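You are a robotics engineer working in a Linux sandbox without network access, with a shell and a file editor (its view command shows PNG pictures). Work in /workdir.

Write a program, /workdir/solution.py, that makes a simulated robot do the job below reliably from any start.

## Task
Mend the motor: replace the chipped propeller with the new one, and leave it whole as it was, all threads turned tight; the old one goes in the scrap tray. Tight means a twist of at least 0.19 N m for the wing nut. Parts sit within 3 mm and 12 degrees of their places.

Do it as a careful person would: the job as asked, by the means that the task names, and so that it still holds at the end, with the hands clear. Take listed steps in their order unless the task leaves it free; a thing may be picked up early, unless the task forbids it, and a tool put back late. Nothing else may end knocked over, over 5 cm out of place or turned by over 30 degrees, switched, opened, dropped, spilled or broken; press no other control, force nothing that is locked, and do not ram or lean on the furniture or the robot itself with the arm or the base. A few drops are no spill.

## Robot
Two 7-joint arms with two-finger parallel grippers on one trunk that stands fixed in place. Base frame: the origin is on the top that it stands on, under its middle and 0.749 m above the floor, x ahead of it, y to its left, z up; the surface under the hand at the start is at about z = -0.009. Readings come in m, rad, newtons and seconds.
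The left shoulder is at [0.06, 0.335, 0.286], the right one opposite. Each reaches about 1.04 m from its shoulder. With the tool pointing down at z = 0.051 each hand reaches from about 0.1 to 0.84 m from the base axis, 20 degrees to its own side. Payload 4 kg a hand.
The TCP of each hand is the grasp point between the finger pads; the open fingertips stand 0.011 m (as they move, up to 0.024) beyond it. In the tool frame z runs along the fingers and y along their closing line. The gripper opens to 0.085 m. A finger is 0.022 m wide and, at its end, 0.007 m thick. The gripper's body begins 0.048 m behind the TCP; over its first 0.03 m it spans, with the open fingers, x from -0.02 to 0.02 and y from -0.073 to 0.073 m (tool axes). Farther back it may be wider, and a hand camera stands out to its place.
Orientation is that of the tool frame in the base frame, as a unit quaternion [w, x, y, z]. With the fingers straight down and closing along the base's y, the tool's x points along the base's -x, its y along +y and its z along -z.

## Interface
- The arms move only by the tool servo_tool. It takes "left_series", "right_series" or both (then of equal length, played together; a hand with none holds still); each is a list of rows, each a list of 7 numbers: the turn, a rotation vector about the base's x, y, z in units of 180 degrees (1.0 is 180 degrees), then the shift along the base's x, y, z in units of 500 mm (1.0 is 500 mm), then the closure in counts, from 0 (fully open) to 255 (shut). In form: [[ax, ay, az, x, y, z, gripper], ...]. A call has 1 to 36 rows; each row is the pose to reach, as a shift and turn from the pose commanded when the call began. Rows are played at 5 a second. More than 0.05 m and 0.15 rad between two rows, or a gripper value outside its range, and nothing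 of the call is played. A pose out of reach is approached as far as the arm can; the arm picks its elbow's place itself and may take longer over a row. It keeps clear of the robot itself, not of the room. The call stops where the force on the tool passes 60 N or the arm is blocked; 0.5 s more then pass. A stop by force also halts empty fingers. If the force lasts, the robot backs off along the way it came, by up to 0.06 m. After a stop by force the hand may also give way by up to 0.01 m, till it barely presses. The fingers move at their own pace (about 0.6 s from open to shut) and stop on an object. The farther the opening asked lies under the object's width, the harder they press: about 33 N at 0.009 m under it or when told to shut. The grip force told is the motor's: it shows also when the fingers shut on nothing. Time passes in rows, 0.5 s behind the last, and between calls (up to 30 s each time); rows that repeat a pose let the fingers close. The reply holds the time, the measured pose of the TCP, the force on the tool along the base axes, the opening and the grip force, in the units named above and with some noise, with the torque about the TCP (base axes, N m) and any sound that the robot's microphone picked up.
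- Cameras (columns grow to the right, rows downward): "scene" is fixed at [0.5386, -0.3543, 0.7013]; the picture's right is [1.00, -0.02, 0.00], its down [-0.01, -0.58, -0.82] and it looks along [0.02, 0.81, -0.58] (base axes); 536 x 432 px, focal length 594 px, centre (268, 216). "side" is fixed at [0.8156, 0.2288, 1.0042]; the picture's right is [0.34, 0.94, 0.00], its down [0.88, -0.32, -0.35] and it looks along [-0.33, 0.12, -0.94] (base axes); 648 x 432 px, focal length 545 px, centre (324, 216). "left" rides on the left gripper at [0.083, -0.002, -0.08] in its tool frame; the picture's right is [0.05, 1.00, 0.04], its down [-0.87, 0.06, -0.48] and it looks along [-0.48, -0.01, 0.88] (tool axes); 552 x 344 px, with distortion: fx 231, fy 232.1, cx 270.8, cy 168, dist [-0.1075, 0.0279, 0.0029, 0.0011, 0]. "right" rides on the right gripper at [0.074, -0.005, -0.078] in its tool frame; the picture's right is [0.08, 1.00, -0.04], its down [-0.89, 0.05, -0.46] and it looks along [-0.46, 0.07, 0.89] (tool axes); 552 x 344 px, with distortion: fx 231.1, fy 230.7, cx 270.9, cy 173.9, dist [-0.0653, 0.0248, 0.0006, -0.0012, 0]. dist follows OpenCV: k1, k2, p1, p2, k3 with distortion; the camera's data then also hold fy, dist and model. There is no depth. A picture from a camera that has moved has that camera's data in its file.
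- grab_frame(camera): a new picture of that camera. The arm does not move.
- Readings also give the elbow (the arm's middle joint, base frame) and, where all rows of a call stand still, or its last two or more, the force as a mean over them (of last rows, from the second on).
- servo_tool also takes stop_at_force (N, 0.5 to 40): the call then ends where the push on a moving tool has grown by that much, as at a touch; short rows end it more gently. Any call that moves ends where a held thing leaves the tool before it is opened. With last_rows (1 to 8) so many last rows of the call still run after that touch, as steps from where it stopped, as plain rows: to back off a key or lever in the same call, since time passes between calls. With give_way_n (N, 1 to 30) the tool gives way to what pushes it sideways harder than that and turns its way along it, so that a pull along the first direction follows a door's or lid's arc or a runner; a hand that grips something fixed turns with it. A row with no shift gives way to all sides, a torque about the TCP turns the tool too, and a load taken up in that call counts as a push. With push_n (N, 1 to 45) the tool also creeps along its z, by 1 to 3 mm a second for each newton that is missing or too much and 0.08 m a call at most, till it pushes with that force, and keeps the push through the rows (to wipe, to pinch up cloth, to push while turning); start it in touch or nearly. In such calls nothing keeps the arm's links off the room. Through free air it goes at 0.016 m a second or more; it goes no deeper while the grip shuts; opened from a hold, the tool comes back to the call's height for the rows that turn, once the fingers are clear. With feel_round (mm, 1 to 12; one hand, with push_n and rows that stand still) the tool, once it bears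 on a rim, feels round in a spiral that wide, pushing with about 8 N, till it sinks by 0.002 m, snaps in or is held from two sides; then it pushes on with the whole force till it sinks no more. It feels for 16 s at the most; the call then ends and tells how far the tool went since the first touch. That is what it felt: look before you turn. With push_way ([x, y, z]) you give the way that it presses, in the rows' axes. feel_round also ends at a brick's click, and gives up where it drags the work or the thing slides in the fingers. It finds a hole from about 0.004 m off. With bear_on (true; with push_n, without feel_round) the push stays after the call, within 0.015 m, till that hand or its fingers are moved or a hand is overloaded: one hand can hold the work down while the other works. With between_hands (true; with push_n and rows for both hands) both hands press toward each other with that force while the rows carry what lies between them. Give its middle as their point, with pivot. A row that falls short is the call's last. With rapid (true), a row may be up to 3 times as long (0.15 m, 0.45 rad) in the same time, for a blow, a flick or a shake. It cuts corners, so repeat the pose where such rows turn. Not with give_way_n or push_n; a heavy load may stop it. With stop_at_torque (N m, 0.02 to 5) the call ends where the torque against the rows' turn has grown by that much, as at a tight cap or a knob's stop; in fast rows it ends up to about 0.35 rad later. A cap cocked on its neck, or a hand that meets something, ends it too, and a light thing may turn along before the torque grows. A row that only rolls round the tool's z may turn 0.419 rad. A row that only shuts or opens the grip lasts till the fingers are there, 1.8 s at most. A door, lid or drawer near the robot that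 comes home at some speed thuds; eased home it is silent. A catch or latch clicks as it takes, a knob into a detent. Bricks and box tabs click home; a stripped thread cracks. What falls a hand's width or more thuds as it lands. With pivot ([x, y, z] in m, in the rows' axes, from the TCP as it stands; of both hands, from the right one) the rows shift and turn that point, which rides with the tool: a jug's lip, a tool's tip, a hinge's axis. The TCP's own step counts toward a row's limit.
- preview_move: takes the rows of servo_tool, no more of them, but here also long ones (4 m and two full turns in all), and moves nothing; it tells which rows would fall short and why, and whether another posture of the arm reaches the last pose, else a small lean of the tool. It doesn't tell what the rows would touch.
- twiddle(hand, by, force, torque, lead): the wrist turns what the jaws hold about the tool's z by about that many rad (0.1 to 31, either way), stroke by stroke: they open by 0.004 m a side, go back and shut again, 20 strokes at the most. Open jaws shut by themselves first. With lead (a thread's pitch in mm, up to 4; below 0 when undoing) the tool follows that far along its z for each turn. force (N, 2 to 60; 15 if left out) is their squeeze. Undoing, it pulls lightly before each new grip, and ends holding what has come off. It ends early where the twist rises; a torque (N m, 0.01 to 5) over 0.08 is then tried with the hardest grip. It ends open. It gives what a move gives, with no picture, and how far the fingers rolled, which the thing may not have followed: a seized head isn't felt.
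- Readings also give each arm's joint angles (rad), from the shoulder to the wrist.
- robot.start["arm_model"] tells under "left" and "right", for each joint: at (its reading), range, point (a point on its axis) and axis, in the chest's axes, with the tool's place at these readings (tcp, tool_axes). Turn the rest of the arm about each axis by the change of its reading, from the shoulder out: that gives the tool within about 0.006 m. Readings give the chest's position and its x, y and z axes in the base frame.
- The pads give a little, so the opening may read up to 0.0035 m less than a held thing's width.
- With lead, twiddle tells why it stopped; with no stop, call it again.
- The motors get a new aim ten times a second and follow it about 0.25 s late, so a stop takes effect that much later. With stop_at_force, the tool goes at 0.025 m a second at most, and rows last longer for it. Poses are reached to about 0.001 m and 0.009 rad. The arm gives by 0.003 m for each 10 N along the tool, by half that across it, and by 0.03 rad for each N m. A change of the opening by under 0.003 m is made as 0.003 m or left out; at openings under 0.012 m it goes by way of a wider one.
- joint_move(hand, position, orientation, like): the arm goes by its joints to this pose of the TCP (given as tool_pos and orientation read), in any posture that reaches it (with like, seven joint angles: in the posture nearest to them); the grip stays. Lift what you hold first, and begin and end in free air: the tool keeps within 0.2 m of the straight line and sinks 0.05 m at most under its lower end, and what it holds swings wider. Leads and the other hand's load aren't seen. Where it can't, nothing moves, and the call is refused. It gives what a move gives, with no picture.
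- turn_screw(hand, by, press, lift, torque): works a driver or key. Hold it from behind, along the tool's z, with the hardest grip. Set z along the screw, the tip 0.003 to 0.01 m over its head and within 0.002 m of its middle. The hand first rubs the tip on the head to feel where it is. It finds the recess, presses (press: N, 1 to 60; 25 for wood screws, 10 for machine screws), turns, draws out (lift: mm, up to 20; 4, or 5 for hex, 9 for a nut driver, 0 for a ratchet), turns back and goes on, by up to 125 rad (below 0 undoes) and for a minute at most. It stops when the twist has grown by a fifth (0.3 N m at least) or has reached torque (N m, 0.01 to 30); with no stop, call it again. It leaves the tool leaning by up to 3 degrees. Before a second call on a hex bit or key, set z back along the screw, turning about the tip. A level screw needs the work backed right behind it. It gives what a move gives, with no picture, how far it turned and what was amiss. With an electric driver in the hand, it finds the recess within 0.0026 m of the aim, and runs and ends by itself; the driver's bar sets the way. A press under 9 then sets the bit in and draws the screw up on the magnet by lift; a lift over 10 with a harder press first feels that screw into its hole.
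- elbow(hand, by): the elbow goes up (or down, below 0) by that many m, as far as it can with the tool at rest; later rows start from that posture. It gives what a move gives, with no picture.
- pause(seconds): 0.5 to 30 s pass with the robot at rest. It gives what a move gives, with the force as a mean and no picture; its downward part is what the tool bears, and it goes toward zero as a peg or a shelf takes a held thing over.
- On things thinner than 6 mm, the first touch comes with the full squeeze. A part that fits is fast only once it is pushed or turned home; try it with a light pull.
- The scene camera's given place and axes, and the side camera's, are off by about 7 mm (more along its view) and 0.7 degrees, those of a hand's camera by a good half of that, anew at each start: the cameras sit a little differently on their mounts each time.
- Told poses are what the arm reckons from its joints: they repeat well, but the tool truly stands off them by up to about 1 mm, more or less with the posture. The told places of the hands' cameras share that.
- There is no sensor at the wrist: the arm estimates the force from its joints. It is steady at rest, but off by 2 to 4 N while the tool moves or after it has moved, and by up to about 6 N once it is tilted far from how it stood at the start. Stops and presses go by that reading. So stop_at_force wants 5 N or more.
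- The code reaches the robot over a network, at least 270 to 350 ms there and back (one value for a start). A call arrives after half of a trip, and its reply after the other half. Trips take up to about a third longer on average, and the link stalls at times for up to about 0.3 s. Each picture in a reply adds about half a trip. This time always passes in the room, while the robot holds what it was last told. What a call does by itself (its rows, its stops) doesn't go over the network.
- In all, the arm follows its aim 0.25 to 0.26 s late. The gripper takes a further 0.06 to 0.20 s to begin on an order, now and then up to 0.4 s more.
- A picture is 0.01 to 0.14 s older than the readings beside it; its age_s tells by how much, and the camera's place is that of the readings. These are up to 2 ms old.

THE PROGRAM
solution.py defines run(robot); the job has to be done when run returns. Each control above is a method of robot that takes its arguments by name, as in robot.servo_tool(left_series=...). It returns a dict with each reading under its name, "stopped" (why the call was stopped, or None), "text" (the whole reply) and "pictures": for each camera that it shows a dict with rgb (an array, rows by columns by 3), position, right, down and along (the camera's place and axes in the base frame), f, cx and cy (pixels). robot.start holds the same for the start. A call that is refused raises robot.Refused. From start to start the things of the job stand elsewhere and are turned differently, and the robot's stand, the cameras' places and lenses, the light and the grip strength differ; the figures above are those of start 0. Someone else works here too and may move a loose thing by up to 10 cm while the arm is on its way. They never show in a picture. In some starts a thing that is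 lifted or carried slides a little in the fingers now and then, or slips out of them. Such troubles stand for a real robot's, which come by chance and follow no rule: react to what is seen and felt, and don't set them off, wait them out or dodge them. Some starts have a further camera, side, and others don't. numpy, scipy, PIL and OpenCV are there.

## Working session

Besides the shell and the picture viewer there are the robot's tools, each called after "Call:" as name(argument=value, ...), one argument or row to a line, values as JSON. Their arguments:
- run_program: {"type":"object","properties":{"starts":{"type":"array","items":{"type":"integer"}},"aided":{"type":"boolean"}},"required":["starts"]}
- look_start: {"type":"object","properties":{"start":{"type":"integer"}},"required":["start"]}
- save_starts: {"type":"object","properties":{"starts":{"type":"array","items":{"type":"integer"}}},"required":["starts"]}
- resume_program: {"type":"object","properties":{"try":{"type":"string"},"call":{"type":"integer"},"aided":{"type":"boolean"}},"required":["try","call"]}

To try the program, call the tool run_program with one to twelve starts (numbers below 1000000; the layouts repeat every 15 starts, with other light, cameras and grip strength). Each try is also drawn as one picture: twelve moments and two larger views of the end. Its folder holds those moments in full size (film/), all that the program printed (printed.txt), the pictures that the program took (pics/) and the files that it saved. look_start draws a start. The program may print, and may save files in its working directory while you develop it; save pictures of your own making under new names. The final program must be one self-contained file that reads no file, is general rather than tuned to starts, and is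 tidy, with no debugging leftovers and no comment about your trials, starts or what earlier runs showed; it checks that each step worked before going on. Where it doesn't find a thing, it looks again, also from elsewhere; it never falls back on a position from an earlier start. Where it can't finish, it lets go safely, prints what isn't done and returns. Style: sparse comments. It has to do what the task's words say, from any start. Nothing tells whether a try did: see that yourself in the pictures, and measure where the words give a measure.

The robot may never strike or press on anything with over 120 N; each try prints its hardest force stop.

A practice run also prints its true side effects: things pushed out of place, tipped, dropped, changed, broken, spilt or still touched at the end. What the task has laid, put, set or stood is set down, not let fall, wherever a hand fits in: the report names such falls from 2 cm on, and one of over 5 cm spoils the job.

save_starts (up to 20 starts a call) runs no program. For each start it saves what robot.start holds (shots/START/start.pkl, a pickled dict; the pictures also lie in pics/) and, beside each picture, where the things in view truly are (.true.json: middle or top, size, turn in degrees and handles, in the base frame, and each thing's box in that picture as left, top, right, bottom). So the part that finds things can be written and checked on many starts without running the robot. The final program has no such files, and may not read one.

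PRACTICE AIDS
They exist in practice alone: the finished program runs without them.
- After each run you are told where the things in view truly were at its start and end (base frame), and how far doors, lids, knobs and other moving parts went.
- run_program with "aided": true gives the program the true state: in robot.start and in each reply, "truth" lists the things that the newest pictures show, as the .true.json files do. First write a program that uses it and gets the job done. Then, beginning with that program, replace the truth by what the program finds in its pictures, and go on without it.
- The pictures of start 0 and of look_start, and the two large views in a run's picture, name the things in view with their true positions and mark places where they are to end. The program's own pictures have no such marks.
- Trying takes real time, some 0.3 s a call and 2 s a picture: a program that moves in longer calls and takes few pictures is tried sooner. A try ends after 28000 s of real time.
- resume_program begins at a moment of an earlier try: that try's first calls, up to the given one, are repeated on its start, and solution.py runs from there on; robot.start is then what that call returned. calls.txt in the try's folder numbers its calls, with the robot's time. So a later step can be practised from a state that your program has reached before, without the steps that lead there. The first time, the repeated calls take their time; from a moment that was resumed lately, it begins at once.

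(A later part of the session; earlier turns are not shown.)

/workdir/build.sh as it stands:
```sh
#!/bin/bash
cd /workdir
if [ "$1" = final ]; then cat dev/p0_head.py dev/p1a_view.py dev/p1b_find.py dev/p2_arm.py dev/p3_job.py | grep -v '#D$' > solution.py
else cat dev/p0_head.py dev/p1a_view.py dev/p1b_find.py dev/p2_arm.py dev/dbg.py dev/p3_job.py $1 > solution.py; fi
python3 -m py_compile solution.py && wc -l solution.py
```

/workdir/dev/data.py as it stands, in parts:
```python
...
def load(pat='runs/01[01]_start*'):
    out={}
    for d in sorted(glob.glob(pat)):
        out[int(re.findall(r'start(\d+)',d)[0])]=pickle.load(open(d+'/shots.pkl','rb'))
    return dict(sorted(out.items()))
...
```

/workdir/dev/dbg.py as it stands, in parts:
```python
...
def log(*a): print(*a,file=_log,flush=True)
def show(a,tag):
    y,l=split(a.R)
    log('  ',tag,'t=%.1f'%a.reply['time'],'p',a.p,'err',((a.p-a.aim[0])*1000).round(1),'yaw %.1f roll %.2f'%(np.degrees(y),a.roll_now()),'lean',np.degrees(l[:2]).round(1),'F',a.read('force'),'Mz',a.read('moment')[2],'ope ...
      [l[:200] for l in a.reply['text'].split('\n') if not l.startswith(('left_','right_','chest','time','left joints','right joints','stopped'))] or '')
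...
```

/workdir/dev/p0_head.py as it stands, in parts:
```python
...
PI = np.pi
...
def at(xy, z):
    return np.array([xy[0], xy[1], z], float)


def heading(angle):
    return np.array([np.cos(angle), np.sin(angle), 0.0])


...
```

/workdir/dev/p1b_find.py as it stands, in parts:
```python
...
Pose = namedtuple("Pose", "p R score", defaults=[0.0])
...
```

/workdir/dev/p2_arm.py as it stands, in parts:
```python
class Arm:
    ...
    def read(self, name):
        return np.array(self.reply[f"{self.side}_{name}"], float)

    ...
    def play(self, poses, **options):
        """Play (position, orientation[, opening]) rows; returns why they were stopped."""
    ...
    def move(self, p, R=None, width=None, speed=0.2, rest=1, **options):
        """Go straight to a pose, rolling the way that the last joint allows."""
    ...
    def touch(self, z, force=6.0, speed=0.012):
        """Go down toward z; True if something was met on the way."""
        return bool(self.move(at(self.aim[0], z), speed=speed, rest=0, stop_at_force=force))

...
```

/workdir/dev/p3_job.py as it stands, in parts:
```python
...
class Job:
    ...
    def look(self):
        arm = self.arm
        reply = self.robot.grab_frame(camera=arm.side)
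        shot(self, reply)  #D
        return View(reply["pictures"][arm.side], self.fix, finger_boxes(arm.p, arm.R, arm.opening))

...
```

```bash
cd /workdir; grep -v "^   go\|^   closed" runs/013_start0/log.txt | grep -v "^nut\|turned" | cut -c1-200; grep "^nut" runs/013_start0/log.txt | awk 'NR%4==0' | cut -c1-200; tail -12 runs/013_start0/log.txt | cut -c1-260; echo; tail -12 runs/013_start11/log.txt | cut -c1-300
```

```text
cal0 wing nut #7 [0.5047 0.4118 0.1126] yaw 46.3 tilt 0.0 score 0.77 ERR [-0.3 -0.2 -1.4] yaw 0.3 tilt 0
   touch t=42.9 p [0.5042 0.4122 0.1484] err [0. 0. 0.] yaw -43.5 roll 2.20 lean [0.1 0. ] F [-1.3 -0.1  2.9] Mz 0.46 open 0.028 stopped in row 12 (left hand): the force on the tool changed by as much
cal wing nut #7 [0.5047 0.4118 0.1146] yaw 46.4 tilt 0.0 score 0.77 ERR [-0.3 -0.2  0.6] yaw 0.4 tilt 0
cal chipped propeller #7 [0.5047 0.4119 0.0779] yaw 46.2 tilt 0.0 score 0.52 ERR [-0.3 -0.1 -0.1] yaw 0.2 tilt 0
bench -0.009136166515412922 fix [-0.0046  0.0042  0.0004  0.0033  0.0062  0.0027] slant [0. 0. 0.]
part_in new propeller #7 [0.382  0.3223 0.0079] yaw 110.3 tilt 0.0 score 0.72 ERR [ 1.   0.3 -0.1] yaw 0.3 tilt 0
cal scrap tray #7 [0.6489 0.5592 0.0019] yaw 54.4 tilt 0.0 score 0.65 ERR [-0.1  0.2 -0.1] yaw 0.4 tilt 0
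cal new propeller #7 [0.382  0.3223 0.0079] yaw 110.3 tilt 0.0 score 0.72 ERR [ 1.   0.3 -0.1] yaw 0.3 tilt 0
== take wing nut
   height 0.8 seen 1.2
   height 1.7 seen 1.8
   height 2.5 seen 2.6
   height 3.3 seen 3.7
   height 4.1 seen 4.1
   height 4.9 seen 5.0
   height 5.6 seen 5.6
   height 6.4 seen 5.9
   height 7.0 seen 6.8
   height 7.7 seen 7.7
   height 8.4 seen 8.2
   height 9.1 seen 9.1
== put wing nut
spot [ 0.63   0.312 -0.009] clear 0.06041522986797286 bare 1.0 1.0
regard wing nut #21 [0.629  0.3115 0.0359] yaw 90.6 tilt 0.3 score 0.93 ERR [-0.   0.5 -0.1] yaw 0.6 tilt 0
   shift [-0.2  0.1  0.4] turn [ 0.   0.5 -0.2]
== take washer
== put washer
spot [ 0.545  0.257 -0.009] clear 0.073824115301167 bare 1.0 1.0
regard washer #23 [0.545  0.2565 0.0292] yaw 15.2 tilt 4.7 score 0.53 ERR [ 0.   0.5 -0.8] yaw 1.2 tilt 0
   shift [ 0.9 -0.2  0.6] turn [ 0.2 -4.9 -0.4]
== take chipped propeller
== put chipped propeller
tray scrap tray #24 [0.6489 0.559  0.0019] yaw 54.4 tilt 0.0 score 0.42 ERR [-0.1  0.  -0.1] yaw 0.4 tilt 0
regard chipped propeller #25 [0.6481 0.5598 0.0457] yaw -35.7 tilt 0.6 score 0.66 ERR [0.1 0.8 0.7] yaw 0.3 tilt 0
   shift [-0.3 -0.1  0.1] turn [ 0.7 -0.   0.1]
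== take new propeller
again new propeller #26 [0.3813 0.3223 0.0079] yaw 110.1 tilt 0.0 score 0.69 ERR [ 0.3  0.3 -0.1] yaw 0.1 tilt 0
again new propeller #27 [0.3813 0.3226 0.0079] yaw 110.1 tilt 0.0 score 0.66 ERR [ 0.3  0.6 -0.1] yaw 0.1 tilt 0
again new propeller #28 [0.3814 0.3222 0.0079] yaw 110.0 tilt 0.0 score 0.62 ERR [ 0.4  0.2 -0.1] yaw 0.0 tilt 0
== put new propeller
regard new propeller #29 [0.5049 0.4123 0.1619] yaw -134.0 tilt 0.5 score 0.74 ERR [-0.1  0.3 -0.1] yaw 0.0 tilt 0
   shift [ 0.7  0.1 -0.4] turn [-0.3 -0.  -0.1]
gap 49.9
   feel t=312.6 p [0.5038 0.4114 0.0884] err [0. 0. 0.] yaw -118.6 roll 0.89 lean [0.2 0.1] F [-0.2  0.   1. ] Mz 0.18 open 0.05 stopped in row 3 (left hand): it sank and bears again, or is held from 
mounted new propeller #30 [0.5043 0.4125 0.0781] yaw -133.7 tilt 0.0 score 0.67 ERR [0.3 0.5 0.1] yaw 0.3 tilt 0
over seat 0.2
== take washer
again washer #31 [ 0.544   0.2565 -0.0046] yaw 16.3 tilt 0.0 score 0.75 ERR [-0.   0.5  0.4] yaw 11.3 tilt 0
again washer #32 [ 0.5444  0.2564 -0.0046] yaw 17.8 tilt 0.0 score 0.67 ERR [0.4 0.4 0.4] yaw 12.8 tilt 0
again washer #33 [ 0.5438  0.2564 -0.0046] yaw 14.7 tilt 0.0 score 0.62 ERR [-0.2  0.4  0.4] yaw 9.7 tilt 0
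== put washer
regard washer #34 [0.5051 0.4125 0.1522] yaw 45.3 tilt 2.2 score 0.66 ERR [0.1 0.5 1.2] yaw 8.3 tilt 0
   shift [ 0.6  0.1 -0.7] turn [-0.3  2.2  0.6]
gap 0.0
mounted washer #35 [0.5047 0.4121 0.0991] yaw 42.7 tilt 0.0 score 0.56 ERR [-0.3  0.1  0.1] yaw 5.7 tilt 0
over seat -0.3
== take wing nut
again wing nut #36 [0.6303 0.3119 0.0014] yaw 90.0 tilt 0.0 score 0.80 ERR [ 0.3 -0.1  0.4] yaw -0.0 tilt 0
again wing nut #37 [0.6301 0.3119 0.0014] yaw 90.5 tilt 0.0 score 0.82 ERR [ 0.1 -0.1  0.4] yaw 0.5 tilt 0
again wing nut #38 [0.6302 0.3117 0.0014] yaw 90.5 tilt 0.0 score 0.83 ERR [ 0.2 -0.3  0.4] yaw 0.5 tilt 0
== put wing nut
regard wing nut #39 [0.5052 0.4107 0.1549] yaw -122.2 tilt 0.2 score 0.90 ERR [ 0.2 -0.3 -0.1] yaw -0.2 tilt 0
   shift [-0.8  0.   1. ] turn [-0.2  0.4  0. ]
gap 9.6
start wing nut #40 [0.5045 0.4118 0.1233] yaw 100.4 tilt 0.2 score 0.00 ERR [-0.5 -0.2  0.3] yaw 0.4 tilt 0
start wing nut #41 [0.5044 0.4117 0.1228] yaw -37.1 tilt 0.1 score 0.00 ERR [-0.6 -0.3  0.8] yaw -0.1 tilt 0
   height 8.4 seen 8.4
   twist 0.03
   height 7.9 seen 8.1
   twist 0.02
   height 7.2 seen 7.2
   twist 0.03
   height 6.7 seen 6.3
   twist 0.07
   height 6.3 seen 6.4
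   twist 0.01
   height 6.2 seen 6.2
   twist 0.06
   height 5.6 seen 5.6
   twist 0.03
   height 5.0 seen 4.8
   twist -0.04
   height 4.0 seen 4.1
   twist -0.07
   height 3.3 seen 3.5
   twist -0.03
   height 2.6 seen 2.5
   twist -0.03
   height 1.8 seen 1.9
   twist 0.03
   height 1.5 seen 1.3
   twist -0.04
   height 1.1 seen 1.2
   twist 0.26
   height 0.5 seen -0.2
   twist 0.64
nut wing nut #11 [0.5046 0.4119 0.118 ] yaw -168.8 tilt 0.0 score 0.77 ERR [-0.4 -0.1  1. ] yaw 0.2 tilt 0
nut wing nut #15 [0.5047 0.4117 0.1203] yaw -169.0 tilt 0.0 score 0.81 ERR [-0.3 -0.3  0.3] yaw 0.0 tilt 0
nut wing nut #19 [0.5048 0.4116 0.1235] yaw -169.7 tilt 0.0 score 0.81 ERR [-0.2 -0.4  0.5] yaw 0.3 tilt 0
nut wing nut #45 [0.5048 0.4117 0.1207] yaw 69.9 tilt 0.0 score 0.84 ERR [-0.2 -0.3  0.7] yaw -0.1 tilt 0
nut wing nut #49 [0.5047 0.4118 0.1192] yaw 37.4 tilt 0.0 score 0.81 ERR [-0.3 -0.2  0.2] yaw 0.4 tilt 0
nut wing nut #53 [0.5047 0.4115 0.1162] yaw 10.7 tilt 0.0 score 0.82 ERR [-0.3 -0.5  0.2] yaw -0.3 tilt 0
nut wing nut #57 [0.5045 0.4122 0.1146] yaw 56.9 tilt 0.0 score 0.81 ERR [-0.5  0.2  0.6] yaw -0.1 tilt 0
   closed t=564.1 p [0.5046 0.4117 0.1325] err [-0.1 -0.1  0.1] yaw -79.1 roll 1.58 lean [-0.2  0. ] F [-0.3 -0.3  0.8] Mz 0.2 open 0.044  
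   turned t=571.4 p [0.5044 0.4119 0.132 ] err [0. 0. 0.] yaw 151.4 roll -0.68 lean [-0.1 -0. ] F [0.5 0.6 0.8] Mz -0.01 open 0.044 stopped in row 25 (left hand): the torque grew by the amount asked; the commanded pose is now the measured one 
   turned t=573.0 p [0.5044 0.4119 0.132 ] err [-0.3  0.1  0.1] yaw 146.6 roll -0.78 lean [-0.1 -0. ] F [-1.1  0.   0.6] Mz 0.64 open 0.044  
   twist 0.26
nut wing nut #56 [0.5043 0.412  0.1141] yaw 57.1 tilt 0.0 score 0.80 ERR [-0.7 -0.   0.1] yaw 0.1 tilt 0
   height 0.5 seen -0.2
   closed t=579.8 p [0.5044 0.4119 0.132 ] err [-0.3  0.1  0.3] yaw 147.5 roll -0.76 lean [-0.1 -0. ] F [0.2 0.1 0.7] Mz 0.32 open 0.044  
   turned t=581.4 p [0.5044 0.4119 0.132 ] err [-0.3  0.1  0.4] yaw 142.9 roll -0.86 lean [0. 0.] F [-3.5 -1.6  2.1] Mz 0.83 open 0.0444  
   twist 0.64
nut wing nut #57 [0.5045 0.4122 0.1146] yaw 56.9 tilt 0.0 score 0.81 ERR [-0.5  0.2  0.6] yaw -0.1 tilt 0
   go t=586.5 p [0.5045 0.4116 0.1731] err [-0.2 -0.2  0.2] yaw 141.6 roll -0.86 lean [-0.2 -0.1] F [-1.7  0.1 -1.1] Mz 0.09 open 0.06  
   go t=588.6 p [0.5047 0.4118 0.2914] err [ 0.  -0.   0.5] yaw 141.7 roll -0.86 lean [-0.2 -0.1] F [ 0.1  0.  -0.8] Mz 0.25 open 0.06  

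   go t=291.4 p [ 0.2312 -0.3755  0.1252] err [-0.2 -0.2  0. ] yaw 125.7 roll -0.69 lean [  0.1 -12. ] F [-0.5  0.7  0.3] Mz 0.23 open 0.074  
   go t=293.9 p [ 0.2312 -0.375   0.1003] err [-0.2  0.3  0.1] yaw 125.7 roll -0.69 lean [  0.1 -12. ] F [-0.9  2.4 -1.2] Mz 0.14 open 0.074  
   closed t=295.8 p [ 0.2314 -0.3751  0.1004] err [0.  0.2 0.2] yaw 125.7 roll -0.69 lean [  0.1 -12. ] F [-0.7  2.7 -1.1] Mz 0.15 open 0.0522  
   go t=299.0 p [ 0.2316 -0.3747  0.1362] err [0. 0. 0.] yaw 125.5 roll -0.70 lean [  0.1 -12. ] F [-0.4  0.1 -2. ] Mz 0.1 open 0.0522 stopped in row 12 (right hand): the force on the tool changed by as much as was asked; the commanded pose now lies on the row's li 
   go t=303.0 p [ 0.2315 -0.3751  0.1028] err [0. 0. 0.] yaw 125.5 roll -0.69 lean [  0.1 -12. ] F [-0.9  0.   0.5] Mz 0.2 open 0.0522 stopped in row 15 (right hand): the force on the tool changed by as much as was asked; the commanded pose now lies on the row's li 
   go t=306.9 p [ 0.2315 -0.3754  0.1806] err [ 0.  -0.3  0.1] yaw 125.5 roll -0.69 lean [  0.1 -12. ] F [-0.4 -0.9 -1. ] Mz 0.05 open 0.0681  
   go t=308.7 p [ 0.2316 -0.3754  0.1804] err [ 0.1 -0.3 -0.1] yaw 125.5 roll -0.69 lean [  0.1 -12. ] F [-0.4 -0.9 -1. ] Mz 0.04 open 0.074  
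   go t=310.9 p [ 0.2308 -0.3751  0.1279] err [-0.7  0.   0.1] yaw 125.5 roll -0.69 lean [  0.1 -12. ] F [-1.6  0.6  0. ] Mz -0.01 open 0.074  
   go t=313.3 p [ 0.2313 -0.3754  0.1028] err [-0.2 -0.3  0. ] yaw 125.5 roll -0.69 lean [  0.1 -12. ] F [-0.8  1.  -0.3] Mz 0.1 open 0.074  
   closed t=315.3 p [ 0.2315 -0.3754  0.1029] err [ 0.  -0.3  0.1] yaw 125.5 roll -0.69 lean [  0.1 -12. ] F [-0.9  1.5 -0.5] Mz 0.1 open 0.0522  
   go t=318.4 p [ 0.231  -0.3751  0.1383] err [0. 0. 0.] yaw 125.5 roll -0.69 lean [  0.1 -12. ] F [-0.1  0.6 -2.6] Mz 0.22 open 0.0522 stopped in row 11 (right hand): the force on the tool changed by as much as was asked; the commanded pose now lies on the row's li 
   go t=322.2 p [ 0.2314 -0.3752  0.1046] err [ 0.4 -0.1  1.8] yaw 125.5 roll -0.69 lean [ -0. -12.] F [-2.1  0.4  1.9] Mz 0.11 open 0.0522  
```

```bash
cd /workdir; grep -A12 "== take chipped" runs/013_start11/log.txt | cut -c1-220; head -5 runs/013_start11/log.txt | cut -c1-200; grep -A7 "== take washer" runs/013_start11/log.txt | cut -c1-220;  echo; grep -A14 "== put new" runs/013_start0/log.txt | cut -c1-220; grep "turned" runs/013_start0/log.txt | tail -20 | cut -c1-200; ls runs/013_start11/pics | tail -4; ls runs/013_start11/film
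```

```text
== take chipped propeller
   go t=269.9 p [ 0.2309 -0.3754  0.1809] err [-0.3 -0.4  0.4] yaw 125.5 roll -0.69 lean [  0.2 -12.2] F [-1.8  1.1 -1.5] Mz -0.03 open 0.074  
   go t=272.1 p [ 0.2313 -0.3752  0.1235] err [ 0.1 -0.2 -0. ] yaw 125.5 roll -0.69 lean [  0.2 -12.2] F [-1.2 -1.3  0.8] Mz 0.18 open 0.074  
   go t=274.5 p [ 0.2314 -0.3751  0.0988] err [ 0.2 -0.1  0.3] yaw 125.5 roll -0.69 lean [  0.2 -12.2] F [-0.4 -0.3  1.8] Mz 0.26 open 0.074  
   closed t=276.4 p [ 0.2316 -0.3752  0.0989] err [ 0.4 -0.2  0.4] yaw 125.6 roll -0.69 lean [  0.2 -12.2] F [-0.5 -0.7  2.1] Mz 0.25 open 0.0522  
   go t=279.4 p [ 0.2312 -0.375   0.1337] err [0. 0. 0.] yaw 125.5 roll -0.69 lean [  0.2 -12.2] F [-0.7  0.4 -1.2] Mz 0.22 open 0.0522 stopped in row 11 (right hand): the force on the tool changed by as much as was aske
   go t=283.6 p [ 0.2314 -0.3753  0.1002] err [0. 0. 0.] yaw 125.5 roll -0.69 lean [  0.2 -12.2] F [-0.8  0.  -0.5] Mz 0.24 open 0.0522 stopped in row 15 (right hand): the force on the tool changed by as much as was aske
   go t=287.4 p [ 0.2312 -0.3753  0.1807] err [-0.2  0.   0.2] yaw 125.5 roll -0.69 lean [  0.  -12.1] F [-1.1 -0.3 -0.3] Mz 0.03 open 0.0681  
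   go t=289.2 p [ 0.2313 -0.3753  0.1808] err [-0.1  0.   0.3] yaw 125.7 roll -0.69 lean [  0.1 -12. ] F [-1.2  0.   0. ] Mz 0.02 open 0.074  
   go t=291.4 p [ 0.2312 -0.3755  0.1252] err [-0.2 -0.2  0. ] yaw 125.7 roll -0.69 lean [  0.1 -12. ] F [-0.5  0.7  0.3] Mz 0.23 open 0.074  
   go t=293.9 p [ 0.2312 -0.375   0.1003] err [-0.2  0.3  0.1] yaw 125.7 roll -0.69 lean [  0.1 -12. ] F [-0.9  2.4 -1.2] Mz 0.14 open 0.074  
   closed t=295.8 p [ 0.2314 -0.3751  0.1004] err [0.  0.2 0.2] yaw 125.7 roll -0.69 lean [  0.1 -12. ] F [-0.7  2.7 -1.1] Mz 0.15 open 0.0522  
   go t=299.0 p [ 0.2316 -0.3747  0.1362] err [0. 0. 0.] yaw 125.5 roll -0.70 lean [  0.1 -12. ] F [-0.4  0.1 -2. ] Mz 0.1 open 0.0522 stopped in row 12 (right hand): the force on the tool changed by as much as was asked
cal0 wing nut #7 [ 0.2297 -0.3726  0.1219] yaw 96.0 tilt 0.0 score 0.70 ERR [-0.3 -0.6 -0.1] yaw -0.0 tilt 0
   touch t=45.3 p [ 0.2303 -0.3724  0.156 ] err [0. 0. 0.] yaw -174.0 roll 0.35 lean [-0.  -0.1] F [-0.3  0.   0.3] Mz 0.2 open 0.0281 stopped in row 12 (right hand): the force on the tool changed by 
cal wing nut #7 [ 0.2297 -0.3726  0.1222] yaw 96.1 tilt 0.0 score 0.70 ERR [-0.3 -0.6  0.2] yaw 0.1 tilt 0
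cal chipped propeller #7 [ 0.2296 -0.3728  0.0855] yaw 95.8 tilt 0.0 score 0.54 ERR [-0.4 -0.8  0.5] yaw -0.2 tilt 0
bench -0.0014810891443308855 fix [ 0.001  -0.0038 -0.0026 -0.0029  0.0034 -0.008 ] slant [0.4 1.7 0. ]
== take washer
   go t=239.4 p [ 0.2311 -0.3732  0.1806] err [-0.8  0.4  0.1] yaw 155.8 roll -0.18 lean [-0.1 -6.2] F [-1.5  0.6 -1.1] Mz 0.05 open 0.0496  
   go t=241.3 p [ 0.2319 -0.3735  0.1544] err [ 0.   0.1 -0.1] yaw 155.8 roll -0.18 lean [ 0.1 -5.8] F [-0.4  0.3 -1.7] Mz 0.16 open 0.0496  
   go t=243.7 p [ 0.2313 -0.374   0.1297] err [-0.6 -0.4  0.2] yaw 155.8 roll -0.18 lean [ 0.1 -5.8] F [-1.1  0.1 -1.9] Mz -0.04 open 0.0496  
   closed t=245.6 p [ 0.2316 -0.3738  0.1299] err [-0.3 -0.2  0.4] yaw 155.9 roll -0.18 lean [ 0.1 -5.8] F [-0.2  2.  -1.4] Mz -0.03 open 0.0259  
   go t=248.9 p [ 0.2318 -0.3734  0.1804] err [-0.1  0.2 -0.1] yaw 155.9 roll -0.18 lean [ 0.1 -5.8] F [-2.2  0.2 -0.3] Mz -0.19 open 0.0259  
== put washer
   go t=252.5 p [ 0.325  -0.1353  0.1805] err [-0.9  0.3 -0. ] yaw -120.0 roll 0.42 lean [ 0.3 -6.1] F [-0.8  0.4 -1.5] Mz 0.06 open 0.0259  

== put new propeller
   go t=294.8 p [0.3813 0.3232 0.1732] err [-0.2  0.1  0.3] yaw 125.1 roll -0.94 lean [0.4 0.1] F [ 1.7  0.  -1.2] Mz 0.01 open 0.05  
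   go t=299.1 p [0.5045 0.4118 0.1725] err [-0.2 -0.  -0.4] yaw -119.1 roll 0.89 lean [ 0.1 -0.2] F [0.2 0.3 0. ] Mz 0.33 open 0.05  
regard new propeller #29 [0.5049 0.4123 0.1619] yaw -134.0 tilt 0.5 score 0.74 ERR [-0.1  0.3 -0.1] yaw 0.0 tilt 0
   shift [ 0.7  0.1 -0.4] turn [-0.3 -0.  -0.1]
   go t=301.4 p [0.5037 0.4121 0.1499] err [-1.   0.3  0. ] yaw -119.1 roll 0.89 lean [ 0.1 -0.2] F [-0.1 -0.1  0.7] Mz 0.32 open 0.05  
   go t=306.4 p [0.505  0.4123 0.1388] err [0. 0. 0.] yaw -118.6 roll 0.89 lean [-0.   0.2] F [-0.7 -0.1  2.3] Mz 0.35 open 0.05 stopped in row 9 (left hand): the force on the tool changed by as much as was asked; the co
gap 49.9
   feel t=312.6 p [0.5038 0.4114 0.0884] err [0. 0. 0.] yaw -118.6 roll 0.89 lean [0.2 0.1] F [-0.2  0.   1. ] Mz 0.18 open 0.05 stopped in row 3 (left hand): it sank and bears again, or is held from two sides; the comma
   go t=314.1 p [0.5039 0.4115 0.0884] err [0. 0. 0.] yaw -118.6 roll 0.89 lean [0.2 0.1] F [-0.3  0.3  0.6] Mz 0.17 open 0.05 stopped in row 2 (left hand): the force on the tool changed by as much as was asked; the comm
mounted new propeller #30 [0.5043 0.4125 0.0781] yaw -133.7 tilt 0.0 score 0.67 ERR [0.3 0.5 0.1] yaw 0.3 tilt 0
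over seat 0.2
   go t=318.6 p [0.504  0.4117 0.1732] err [0.1 0.2 0.3] yaw -118.7 roll 0.89 lean [0.3 0.2] F [-1.  -1.5 -2.1] Mz 0.11 open 0.0688  
== take washer
   go t=322.1 p [0.5447 0.2571 0.1729] err [0.  0.3 0. ] yaw 164.8 roll -0.11 lean [-0.3 -0. ] F [-0.9  0.2  1.8] Mz 0.09 open 0.0516  
   turned t=418.8 p [0.5047 0.4112 0.1388] err [ 0.  -0.6  0.2] yaw 100.0 roll -1.57 lean [0.  0.2] F [-2.1 -3.  -0.5] Mz 0.14 open 0.044  
   turned t=430.5 p [0.505  0.4117 0.1385] err [0. 0. 0.] yaw 165.7 roll -0.43 lean [-0.1  0.1] F [-0.2 -0.1  0.2] Mz 0.27 open 0.044 stopped in row 7 (left hand): the torque grew by the amount asked;
   turned t=432.1 p [0.505  0.4116 0.1385] err [ 0.3 -0.2  0.4] yaw 160.0 roll -0.53 lean [-0.2 -0. ] F [-0.2 -1.1 -0.4] Mz 0.2 open 0.044  
   turned t=441.0 p [0.5046 0.4115 0.1386] err [0. 0. 0.] yaw 105.2 roll -1.49 lean [-0.2  0. ] F [1.2 0.1 1.8] Mz 0.21 open 0.044 stopped in row 4 (left hand): the torque grew by the amount asked; th
   turned t=442.7 p [0.5046 0.4115 0.1385] err [-0.1 -0.3  0.8] yaw 99.4 roll -1.59 lean [-0.2  0. ] F [-1.1  0.4  3.6] Mz 0.29 open 0.044  
   turned t=453.3 p [0.5044 0.4112 0.1375] err [0. 0. 0.] yaw -117.5 roll 0.91 lean [-0.1 -0.1] F [0.1 0.6 1.9] Mz 0.31 open 0.044 stopped in row 4 (left hand): the torque grew by the amount asked; th
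   turned t=454.9 p [0.5044 0.4113 0.1375] err [-0.3 -0.5 -0. ] yaw -122.9 roll 0.81 lean [-0.  -0.3] F [ 0.5 -4.2  0. ] Mz 0.34 open 0.044  
   turned t=464.5 p [0.5048 0.412  0.1372] err [0.1 0.2 0.2] yaw 100.4 roll -1.57 lean [0. 0.] F [-2.3 -3.9 -0.5] Mz 0.33 open 0.044  
   turned t=476.3 p [0.5045 0.4118 0.1361] err [0. 0. 0.] yaw 132.8 roll -1.01 lean [-0.2 -0.1] F [ 0.2 -2.2 -0.6] Mz 0.29 open 0.044 stopped in row 9 (left hand): the torque grew by the amount asked;
   turned t=478.1 p [0.5045 0.4118 0.1361] err [-0.2 -0.  -0.2] yaw 127.0 roll -1.11 lean [-0.2 -0.1] F [ 1.1 -1.4  1.3] Mz 0.34 open 0.044  
   turned t=490.4 p [0.5045 0.4119 0.1355] err [-0.2  0.1  0.1] yaw 100.3 roll -1.57 lean [-0.  -0.2] F [ 0.4 -1.1  0.6] Mz 0.23 open 0.044  
   turned t=502.4 p [0.5046 0.4118 0.1348] err [-0.1 -0.   0.1] yaw 100.0 roll -1.57 lean [0. 0.] F [-1.1 -3.7  1.1] Mz 0.1 open 0.044  
   turned t=515.2 p [0.5045 0.4117 0.1345] err [-0.2 -0.1  0.5] yaw 100.6 roll -1.57 lean [-0.1 -0.1] F [-0.7  0.   0.8] Mz 0.15 open 0.044  
   turned t=527.6 p [0.5047 0.4119 0.1336] err [0.  0.1 0.4] yaw 100.3 roll -1.57 lean [-0.1 -0.1] F [-1.5 -2.8  0.5] Mz 0.29 open 0.044  
   turned t=539.9 p [0.5044 0.4118 0.1331] err [0. 0. 0.] yaw -157.3 roll 0.21 lean [-0.1 -0.1] F [-1.3  0.6  0.5] Mz 0.17 open 0.044 stopped in row 16 (left hand): the torque grew by the amount asked
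   turned t=541.5 p [0.5044 0.4119 0.1331] err [-0.3  0.1  0.2] yaw -163.0 roll 0.11 lean [-0.  -0.1] F [ 0.4 -0.2  0.4] Mz 0.14 open 0.044  
   turned t=554.9 p [0.5044 0.4121 0.1324] err [-0.3  0.3 -0. ] yaw 100.4 roll -1.57 lean [-0.2 -0.1] F [ 0.2 -0.8  0. ] Mz 0.11 open 0.044  
   turned t=571.4 p [0.5044 0.4119 0.132 ] err [0. 0. 0.] yaw 151.4 roll -0.68 lean [-0.1 -0. ] F [0.5 0.6 0.8] Mz -0.01 open 0.044 stopped in row 25 (left hand): the torque grew by the amount asked; 
   turned t=573.0 p [0.5044 0.4119 0.132 ] err [-0.3  0.1  0.1] yaw 146.6 roll -0.78 lean [-0.1 -0. ] F [-1.1  0.   0.6] Mz 0.64 open 0.044  
   turned t=581.4 p [0.5044 0.4119 0.132 ] err [-0.3  0.1  0.4] yaw 142.9 roll -0.86 lean [0. 0.] F [-3.5 -1.6  2.1] Mz 0.83 open 0.0444  
135_right.json
135_right.png
137_right.json
137_right.png
00_0s.png
01_20s.png
02_42s.png
03_65s.png
04_84s.png
05_104s.png
06_130s.png
07_158s.png
08_197s.png
09_237s.png
10_285s.png
11_324s.png
```

View /workdir/runs/013_start11/film.png

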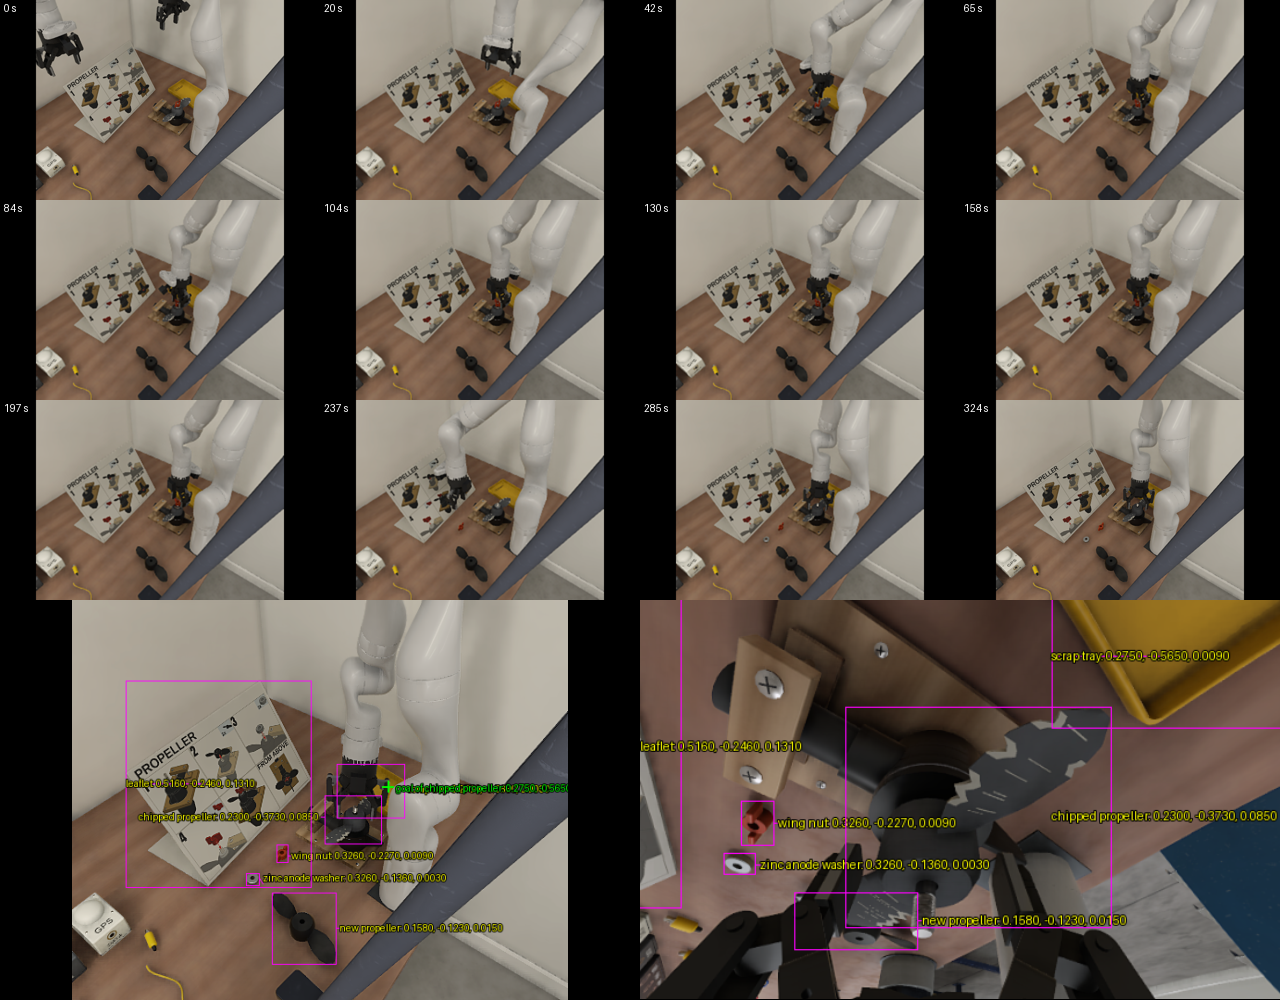

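```bash
cd /workdir; cat >> dev/dbg.py <<'E'
def keep(job,tag):
    def plain(v):
        if isinstance(v,Pose): return ('Pose',tuple(v))
        if isinstance(v,(Part,Arm)): return ('ref',getattr(v,'name',None) or v.side)
        return v
    d=dict(job={k:plain(v) for k,v in job.__dict__.items() if k not in('robot','arms','nut','washer','old','new','parts')},
           parts={k:plain(getattr(job,k).pose) for k in('nut','washer','old','new')},arms=[(a.aim,a.width) for a in job.arms],model=job.robot.start['arm_model'],time=job.arm.reply['time'])
    pickle.dump(d,open('state_%s.pkl'%tag.replace(' ','_'),'wb')); log('STATE',tag,'t=%.1f'%job.arm.reply['time'])
def restore(robot,path):
    d=pickle.load(open(path,'rb')); robot.start['arm_model']=d['model']; job=Job(robot)
    refs={getattr(v,'name',None) or v.side:v for v in [job.nut,job.washer,job.old,job.new,*job.arms]}
    def back(v):
        if isinstance(v,tuple) and isinstance(v[0],str): return Pose(*v[1]) if v[0]=='Pose' else refs[v[1]]
        return v
    for k,v in d['job'].items(): setattr(job,k,back(v))
    for k,v in d['parts'].items(): getattr(job,k).pose=back(v)
    for a,(aim,w) in zip(job.arms,d['arms']): a.aim,a.width=aim,w
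    return job


E
grep -n "26[0-9]\.\|27[0-9]\." runs/013_start11/calls.txt | cut -c1-120
cat > dev/x1.py <<'E'
def run(robot):
    robot.start['arm_model']=pickle.load(open('/workdir/shots/11/start.pkl','rb'))['arm_model']
    job=Job(robot); job.arm=a=job.arms[1]; a.width=0
    p,R=a.aim
    def tr():
        job.look(); t=_truth['chipped propeller']; log('      ',t['centre'],t['yaw'],t['tilt'],t['foot_top_z'])
    for d in [(0,0),(0.7,0),(-0.7,0),(0,0.7),(0,-0.7),(1.4,0),(-1.4,0),(0,1.4),(0,-1.4)]:
        q=p+at(d,0)/1000
        a.move(at(q,a.p[2]+0.001),R,rest=2); z=a.p[2]; F=a.read('force')
        s=a.move(at(q,z+0.046),R,speed=0.02,stop_at_force=10); log(d,'F',F,'rise %.1f'%((a.p[2]-z)*1e3+1),bool(s),a.read('force'))
        if d==(0,0): tr()
        s=a.touch(p[2]-0.003,8,0.02); log('   down %.1f'%((a.p[2]-p[2])*1e3),bool(s))
E
./build.sh dev/x1.py
```

```text
110:110 261.2 s servo_tool
111:111 262.6 s servo_tool
112:112 265.2 s servo_tool
113:113 269.9 s servo_tool
114:114 272.1 s servo_tool
115:115 274.5 s servo_tool
116:116 276.4 s servo_tool
117:117 279.4 s servo_tool
1148 solution.py
```

Call:
resume_program(
  try="runs/013_start11",
  call=116,
  aided=true,
)

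```text
start 11: the program ran to its end; ended at 352 s after 28 calls; force stops 0; side effects: tp old is still touched; picture: runs/014_start11/film.png
truly, at the start (base frame, m): new propeller middle [0.158, -0.123, 0.015], turned 176.0 degrees; zinc anode washer middle [0.23, -0.372, 0.107], turned -84.0 degrees; wing nut middle [0.23, -0.372, 0.122], turned -84.0 degrees; chipped propeller middle [0.23, -0.372, 0.085], turned -84.0 degrees; scrap tray top [0.275, -0.565, 0.002], turned -93.0 degrees; leaflet middle [0.516, -0.246, 0.131], turned -80.0 degrees; scrap tray middle [0.275, -0.565, 0.009], turned -93.0 degrees; yellow plug middle [0.367, 0.099, 0.006], turned -104.0 degrees
truly, at the end (base frame, m): new propeller middle [0.158, -0.123, 0.015], turned 176.0 degrees; zinc anode washer middle [0.326, -0.136, 0.003], turned -8.0 degrees; wing nut middle [0.326, -0.227, 0.009], turned -75.0 degrees; chipped propeller middle [0.23, -0.373, 0.135], turned -84.0 degrees; scrap tray top [0.275, -0.565, 0.002], turned -93.0 degrees; scrap tray middle [0.275, -0.565, 0.009], turned -93.0 degrees; leaflet middle [0.516, -0.246, 0.131], turned -80.0 degrees
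```

```bash
cd /workdir; cat $(ls -d runs/* | tail -1)/log.txt
```

```text
(0, 0) F [-0.7  0.5  0.8] rise 34.8 True [-0.2  1.2 -1.9]
       [0.23, -0.372, 0.119] -84.0 0 [0.102, 0.136]
   down 0.2 True
(0.7, 0) F [-1.9  1.8 -1.4] rise 47.3 False [-0.9  0.3 -1.4]
   down 0.0 True
(-0.7, 0) F [-0.6  1.8 -0.5] rise 34.5 True [ 0.6  0.2 -1.6]
   down 0.0 True
(0, 0.7) F [-0.7 -0.3 -1.5] rise 34.7 True [ 0.3 -0.3 -4. ]
   down 0.3 True
(0, -0.7) F [-1.2  1.7 -2.4] rise 47.0 False [-0.5  1.  -1.5]
   down 34.0 True
(1.4, 0) F [-3.9  1.5 -1. ] rise 47.5 False [-1.6 -0.5 -2.7]
   down 56.2 True
(-1.4, 0) F [ 0.1  1.1 -1.9] rise 46.7 False [ 1.8 -1.6  0.3]
   down 56.1 True
(0, 1.4) F [-1.2  0.9 -1.2] rise 46.5 False [ 0.3 -0.1 -2.4]
   down 33.4 True
(0, -1.4) F [ 1.7  4.3 -3.4] rise 47.8 False [-1.2  1.1 -1.8]
   down 49.6 True
```

```bash
cd /workdir; cat > dev/x1.py <<'E'
def run(robot):
    robot.start['arm_model']=pickle.load(open('/workdir/shots/11/start.pkl','rb'))['arm_model']
    job=Job(robot); job.arm=a=job.arms[1]; a.width=0
    p,R=a.aim
    def tr():
        job.look(); t=_truth['chipped propeller']; log('      ',t['centre'],t['yaw'],t['tilt'],t['foot_top_z'],a.p[2]-t['centre'][2])
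    for d in [(0,0),(-0.7,0),(0,0.7)]:
        q=p+at(d,0)/1000
        a.move(at(q,a.p[2]+0.001),R,rest=2); z=a.p[2]; F=a.read('force')
        s=a.move(at(q,z+0.046),R,speed=0.02,stop_at_force=7); log(d,'F',F,'rise %.1f'%((a.p[2]-z)*1e3+1),bool(s),a.read('force'))
        if d==(0,0.7):
            a.play([a.aim]*3,push_n=10,feel_round=3,push_way=[0,0,1]); show(a,'feel'); log(a.reply['stopped']); tr(); break
        c=at(q,a.p[2]+0.0025)
        a.play([(c+0.001*heading(t),R) for t in np.arange(9)*PI/4]+[(c,R)]); show(a,'wiggle')
        s=a.move(at(q,z+0.046),R,speed=0.02,stop_at_force=7); log(d,'F',F,'rise %.1f'%((a.p[2]-z)*1e3+1),bool(s),a.read('force'))
        s=a.touch(p[2]-0.003,8,0.02); log('   down %.1f'%((a.p[2]-p[2])*1e3),bool(s)); tr()
E
./build.sh dev/x1.py
```

```text
1152 solution.py
```

Call:
resume_program(
  try="runs/013_start11",
  call=116,
  aided=true,
)

```text
start 11: the program ran to its end; ended at 318 s after 16 calls; force stops 0; side effects: tp old is still touched; picture: runs/015_start11/film.png
truly, at the start (base frame, m): new propeller middle [0.158, -0.123, 0.015], turned 176.0 degrees; zinc anode washer middle [0.23, -0.372, 0.107], turned -84.0 degrees; wing nut middle [0.23, -0.372, 0.122], turned -84.0 degrees; chipped propeller middle [0.23, -0.372, 0.085], turned -84.0 degrees; scrap tray top [0.275, -0.565, 0.002], turned -93.0 degrees; leaflet middle [0.516, -0.246, 0.131], turned -80.0 degrees; scrap tray middle [0.275, -0.565, 0.009], turned -93.0 degrees; yellow plug middle [0.367, 0.099, 0.006], turned -104.0 degrees
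truly, at the end (base frame, m): new propeller middle [0.158, -0.123, 0.015], turned 176.0 degrees; zinc anode washer middle [0.326, -0.136, 0.003], turned -8.0 degrees; wing nut middle [0.326, -0.227, 0.009], turned -75.0 degrees; chipped propeller middle [0.23, -0.372, 0.199], turned -84.0 degrees; scrap tray top [0.275, -0.565, 0.002], turned -93.0 degrees; scrap tray middle [0.275, -0.565, 0.009], turned -93.0 degrees; leaflet middle [0.516, -0.246, 0.131], turned -80.0 degrees
```

```bash
cd /workdir; cat $(ls -d runs/* | tail -1)/log.txt
```

```text
(0, 0) F [-0.3  0.2  1.1] rise 34.8 True [ 0.2  1.4 -2.2]
   wiggle t=284.0 p [ 0.2324 -0.3755  0.1349] err [ 0.6  0.  -0.5] yaw 125.5 roll -0.69 lean [  0.1 -12.1] F [-0.4 -0.1 -1.7] Mz 0.15 open 0.0522  
(0, 0) F [-0.3  0.2  1.1] rise 46.7 False [-1.3  1.3 -2.9]
   down 0.1 True
       [0.231, -0.373, 0.085] -84.0 0 [0.068, 0.102] 0.013799999999999993
(-0.7, 0) F [-0.2  2.   0. ] rise 34.1 True [ 1.5  0.5 -2.1]
   wiggle t=297.4 p [ 0.2313 -0.3752  0.1361] err [0.2 0.3 0.9] yaw 126.0 roll -0.69 lean [  0.2 -12. ] F [ 0.3  1.4 -0.8] Mz 0.1 open 0.0522  
(-0.7, 0) F [-0.2  2.   0. ] rise 47.6 False [ 0.3 -0.3 -2. ]
   down 0.2 True
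       [0.23, -0.373, 0.085] -84.0 0 [0.068, 0.102] 0.013899999999999996
(0, 0.7) F [-0.7  0.1 -2. ] rise 34.4 True [-0.4 -1.3 -3.1]
   feel t=317.6 p [ 0.232  -0.3751  0.2129] err [0. 0. 0.] yaw 125.5 roll -0.69 lean [ -0.2 -12.1] F [ 0.7  0.8 -0.2] Mz 0.08 open 0.0522  ['the right tool went since the first touch: [0.0008, -0.0001, 0.08]']
None
       [0.23, -0.372, 0.199] -84.0 0 [0.182, 0.217] 0.013899999999999996
```

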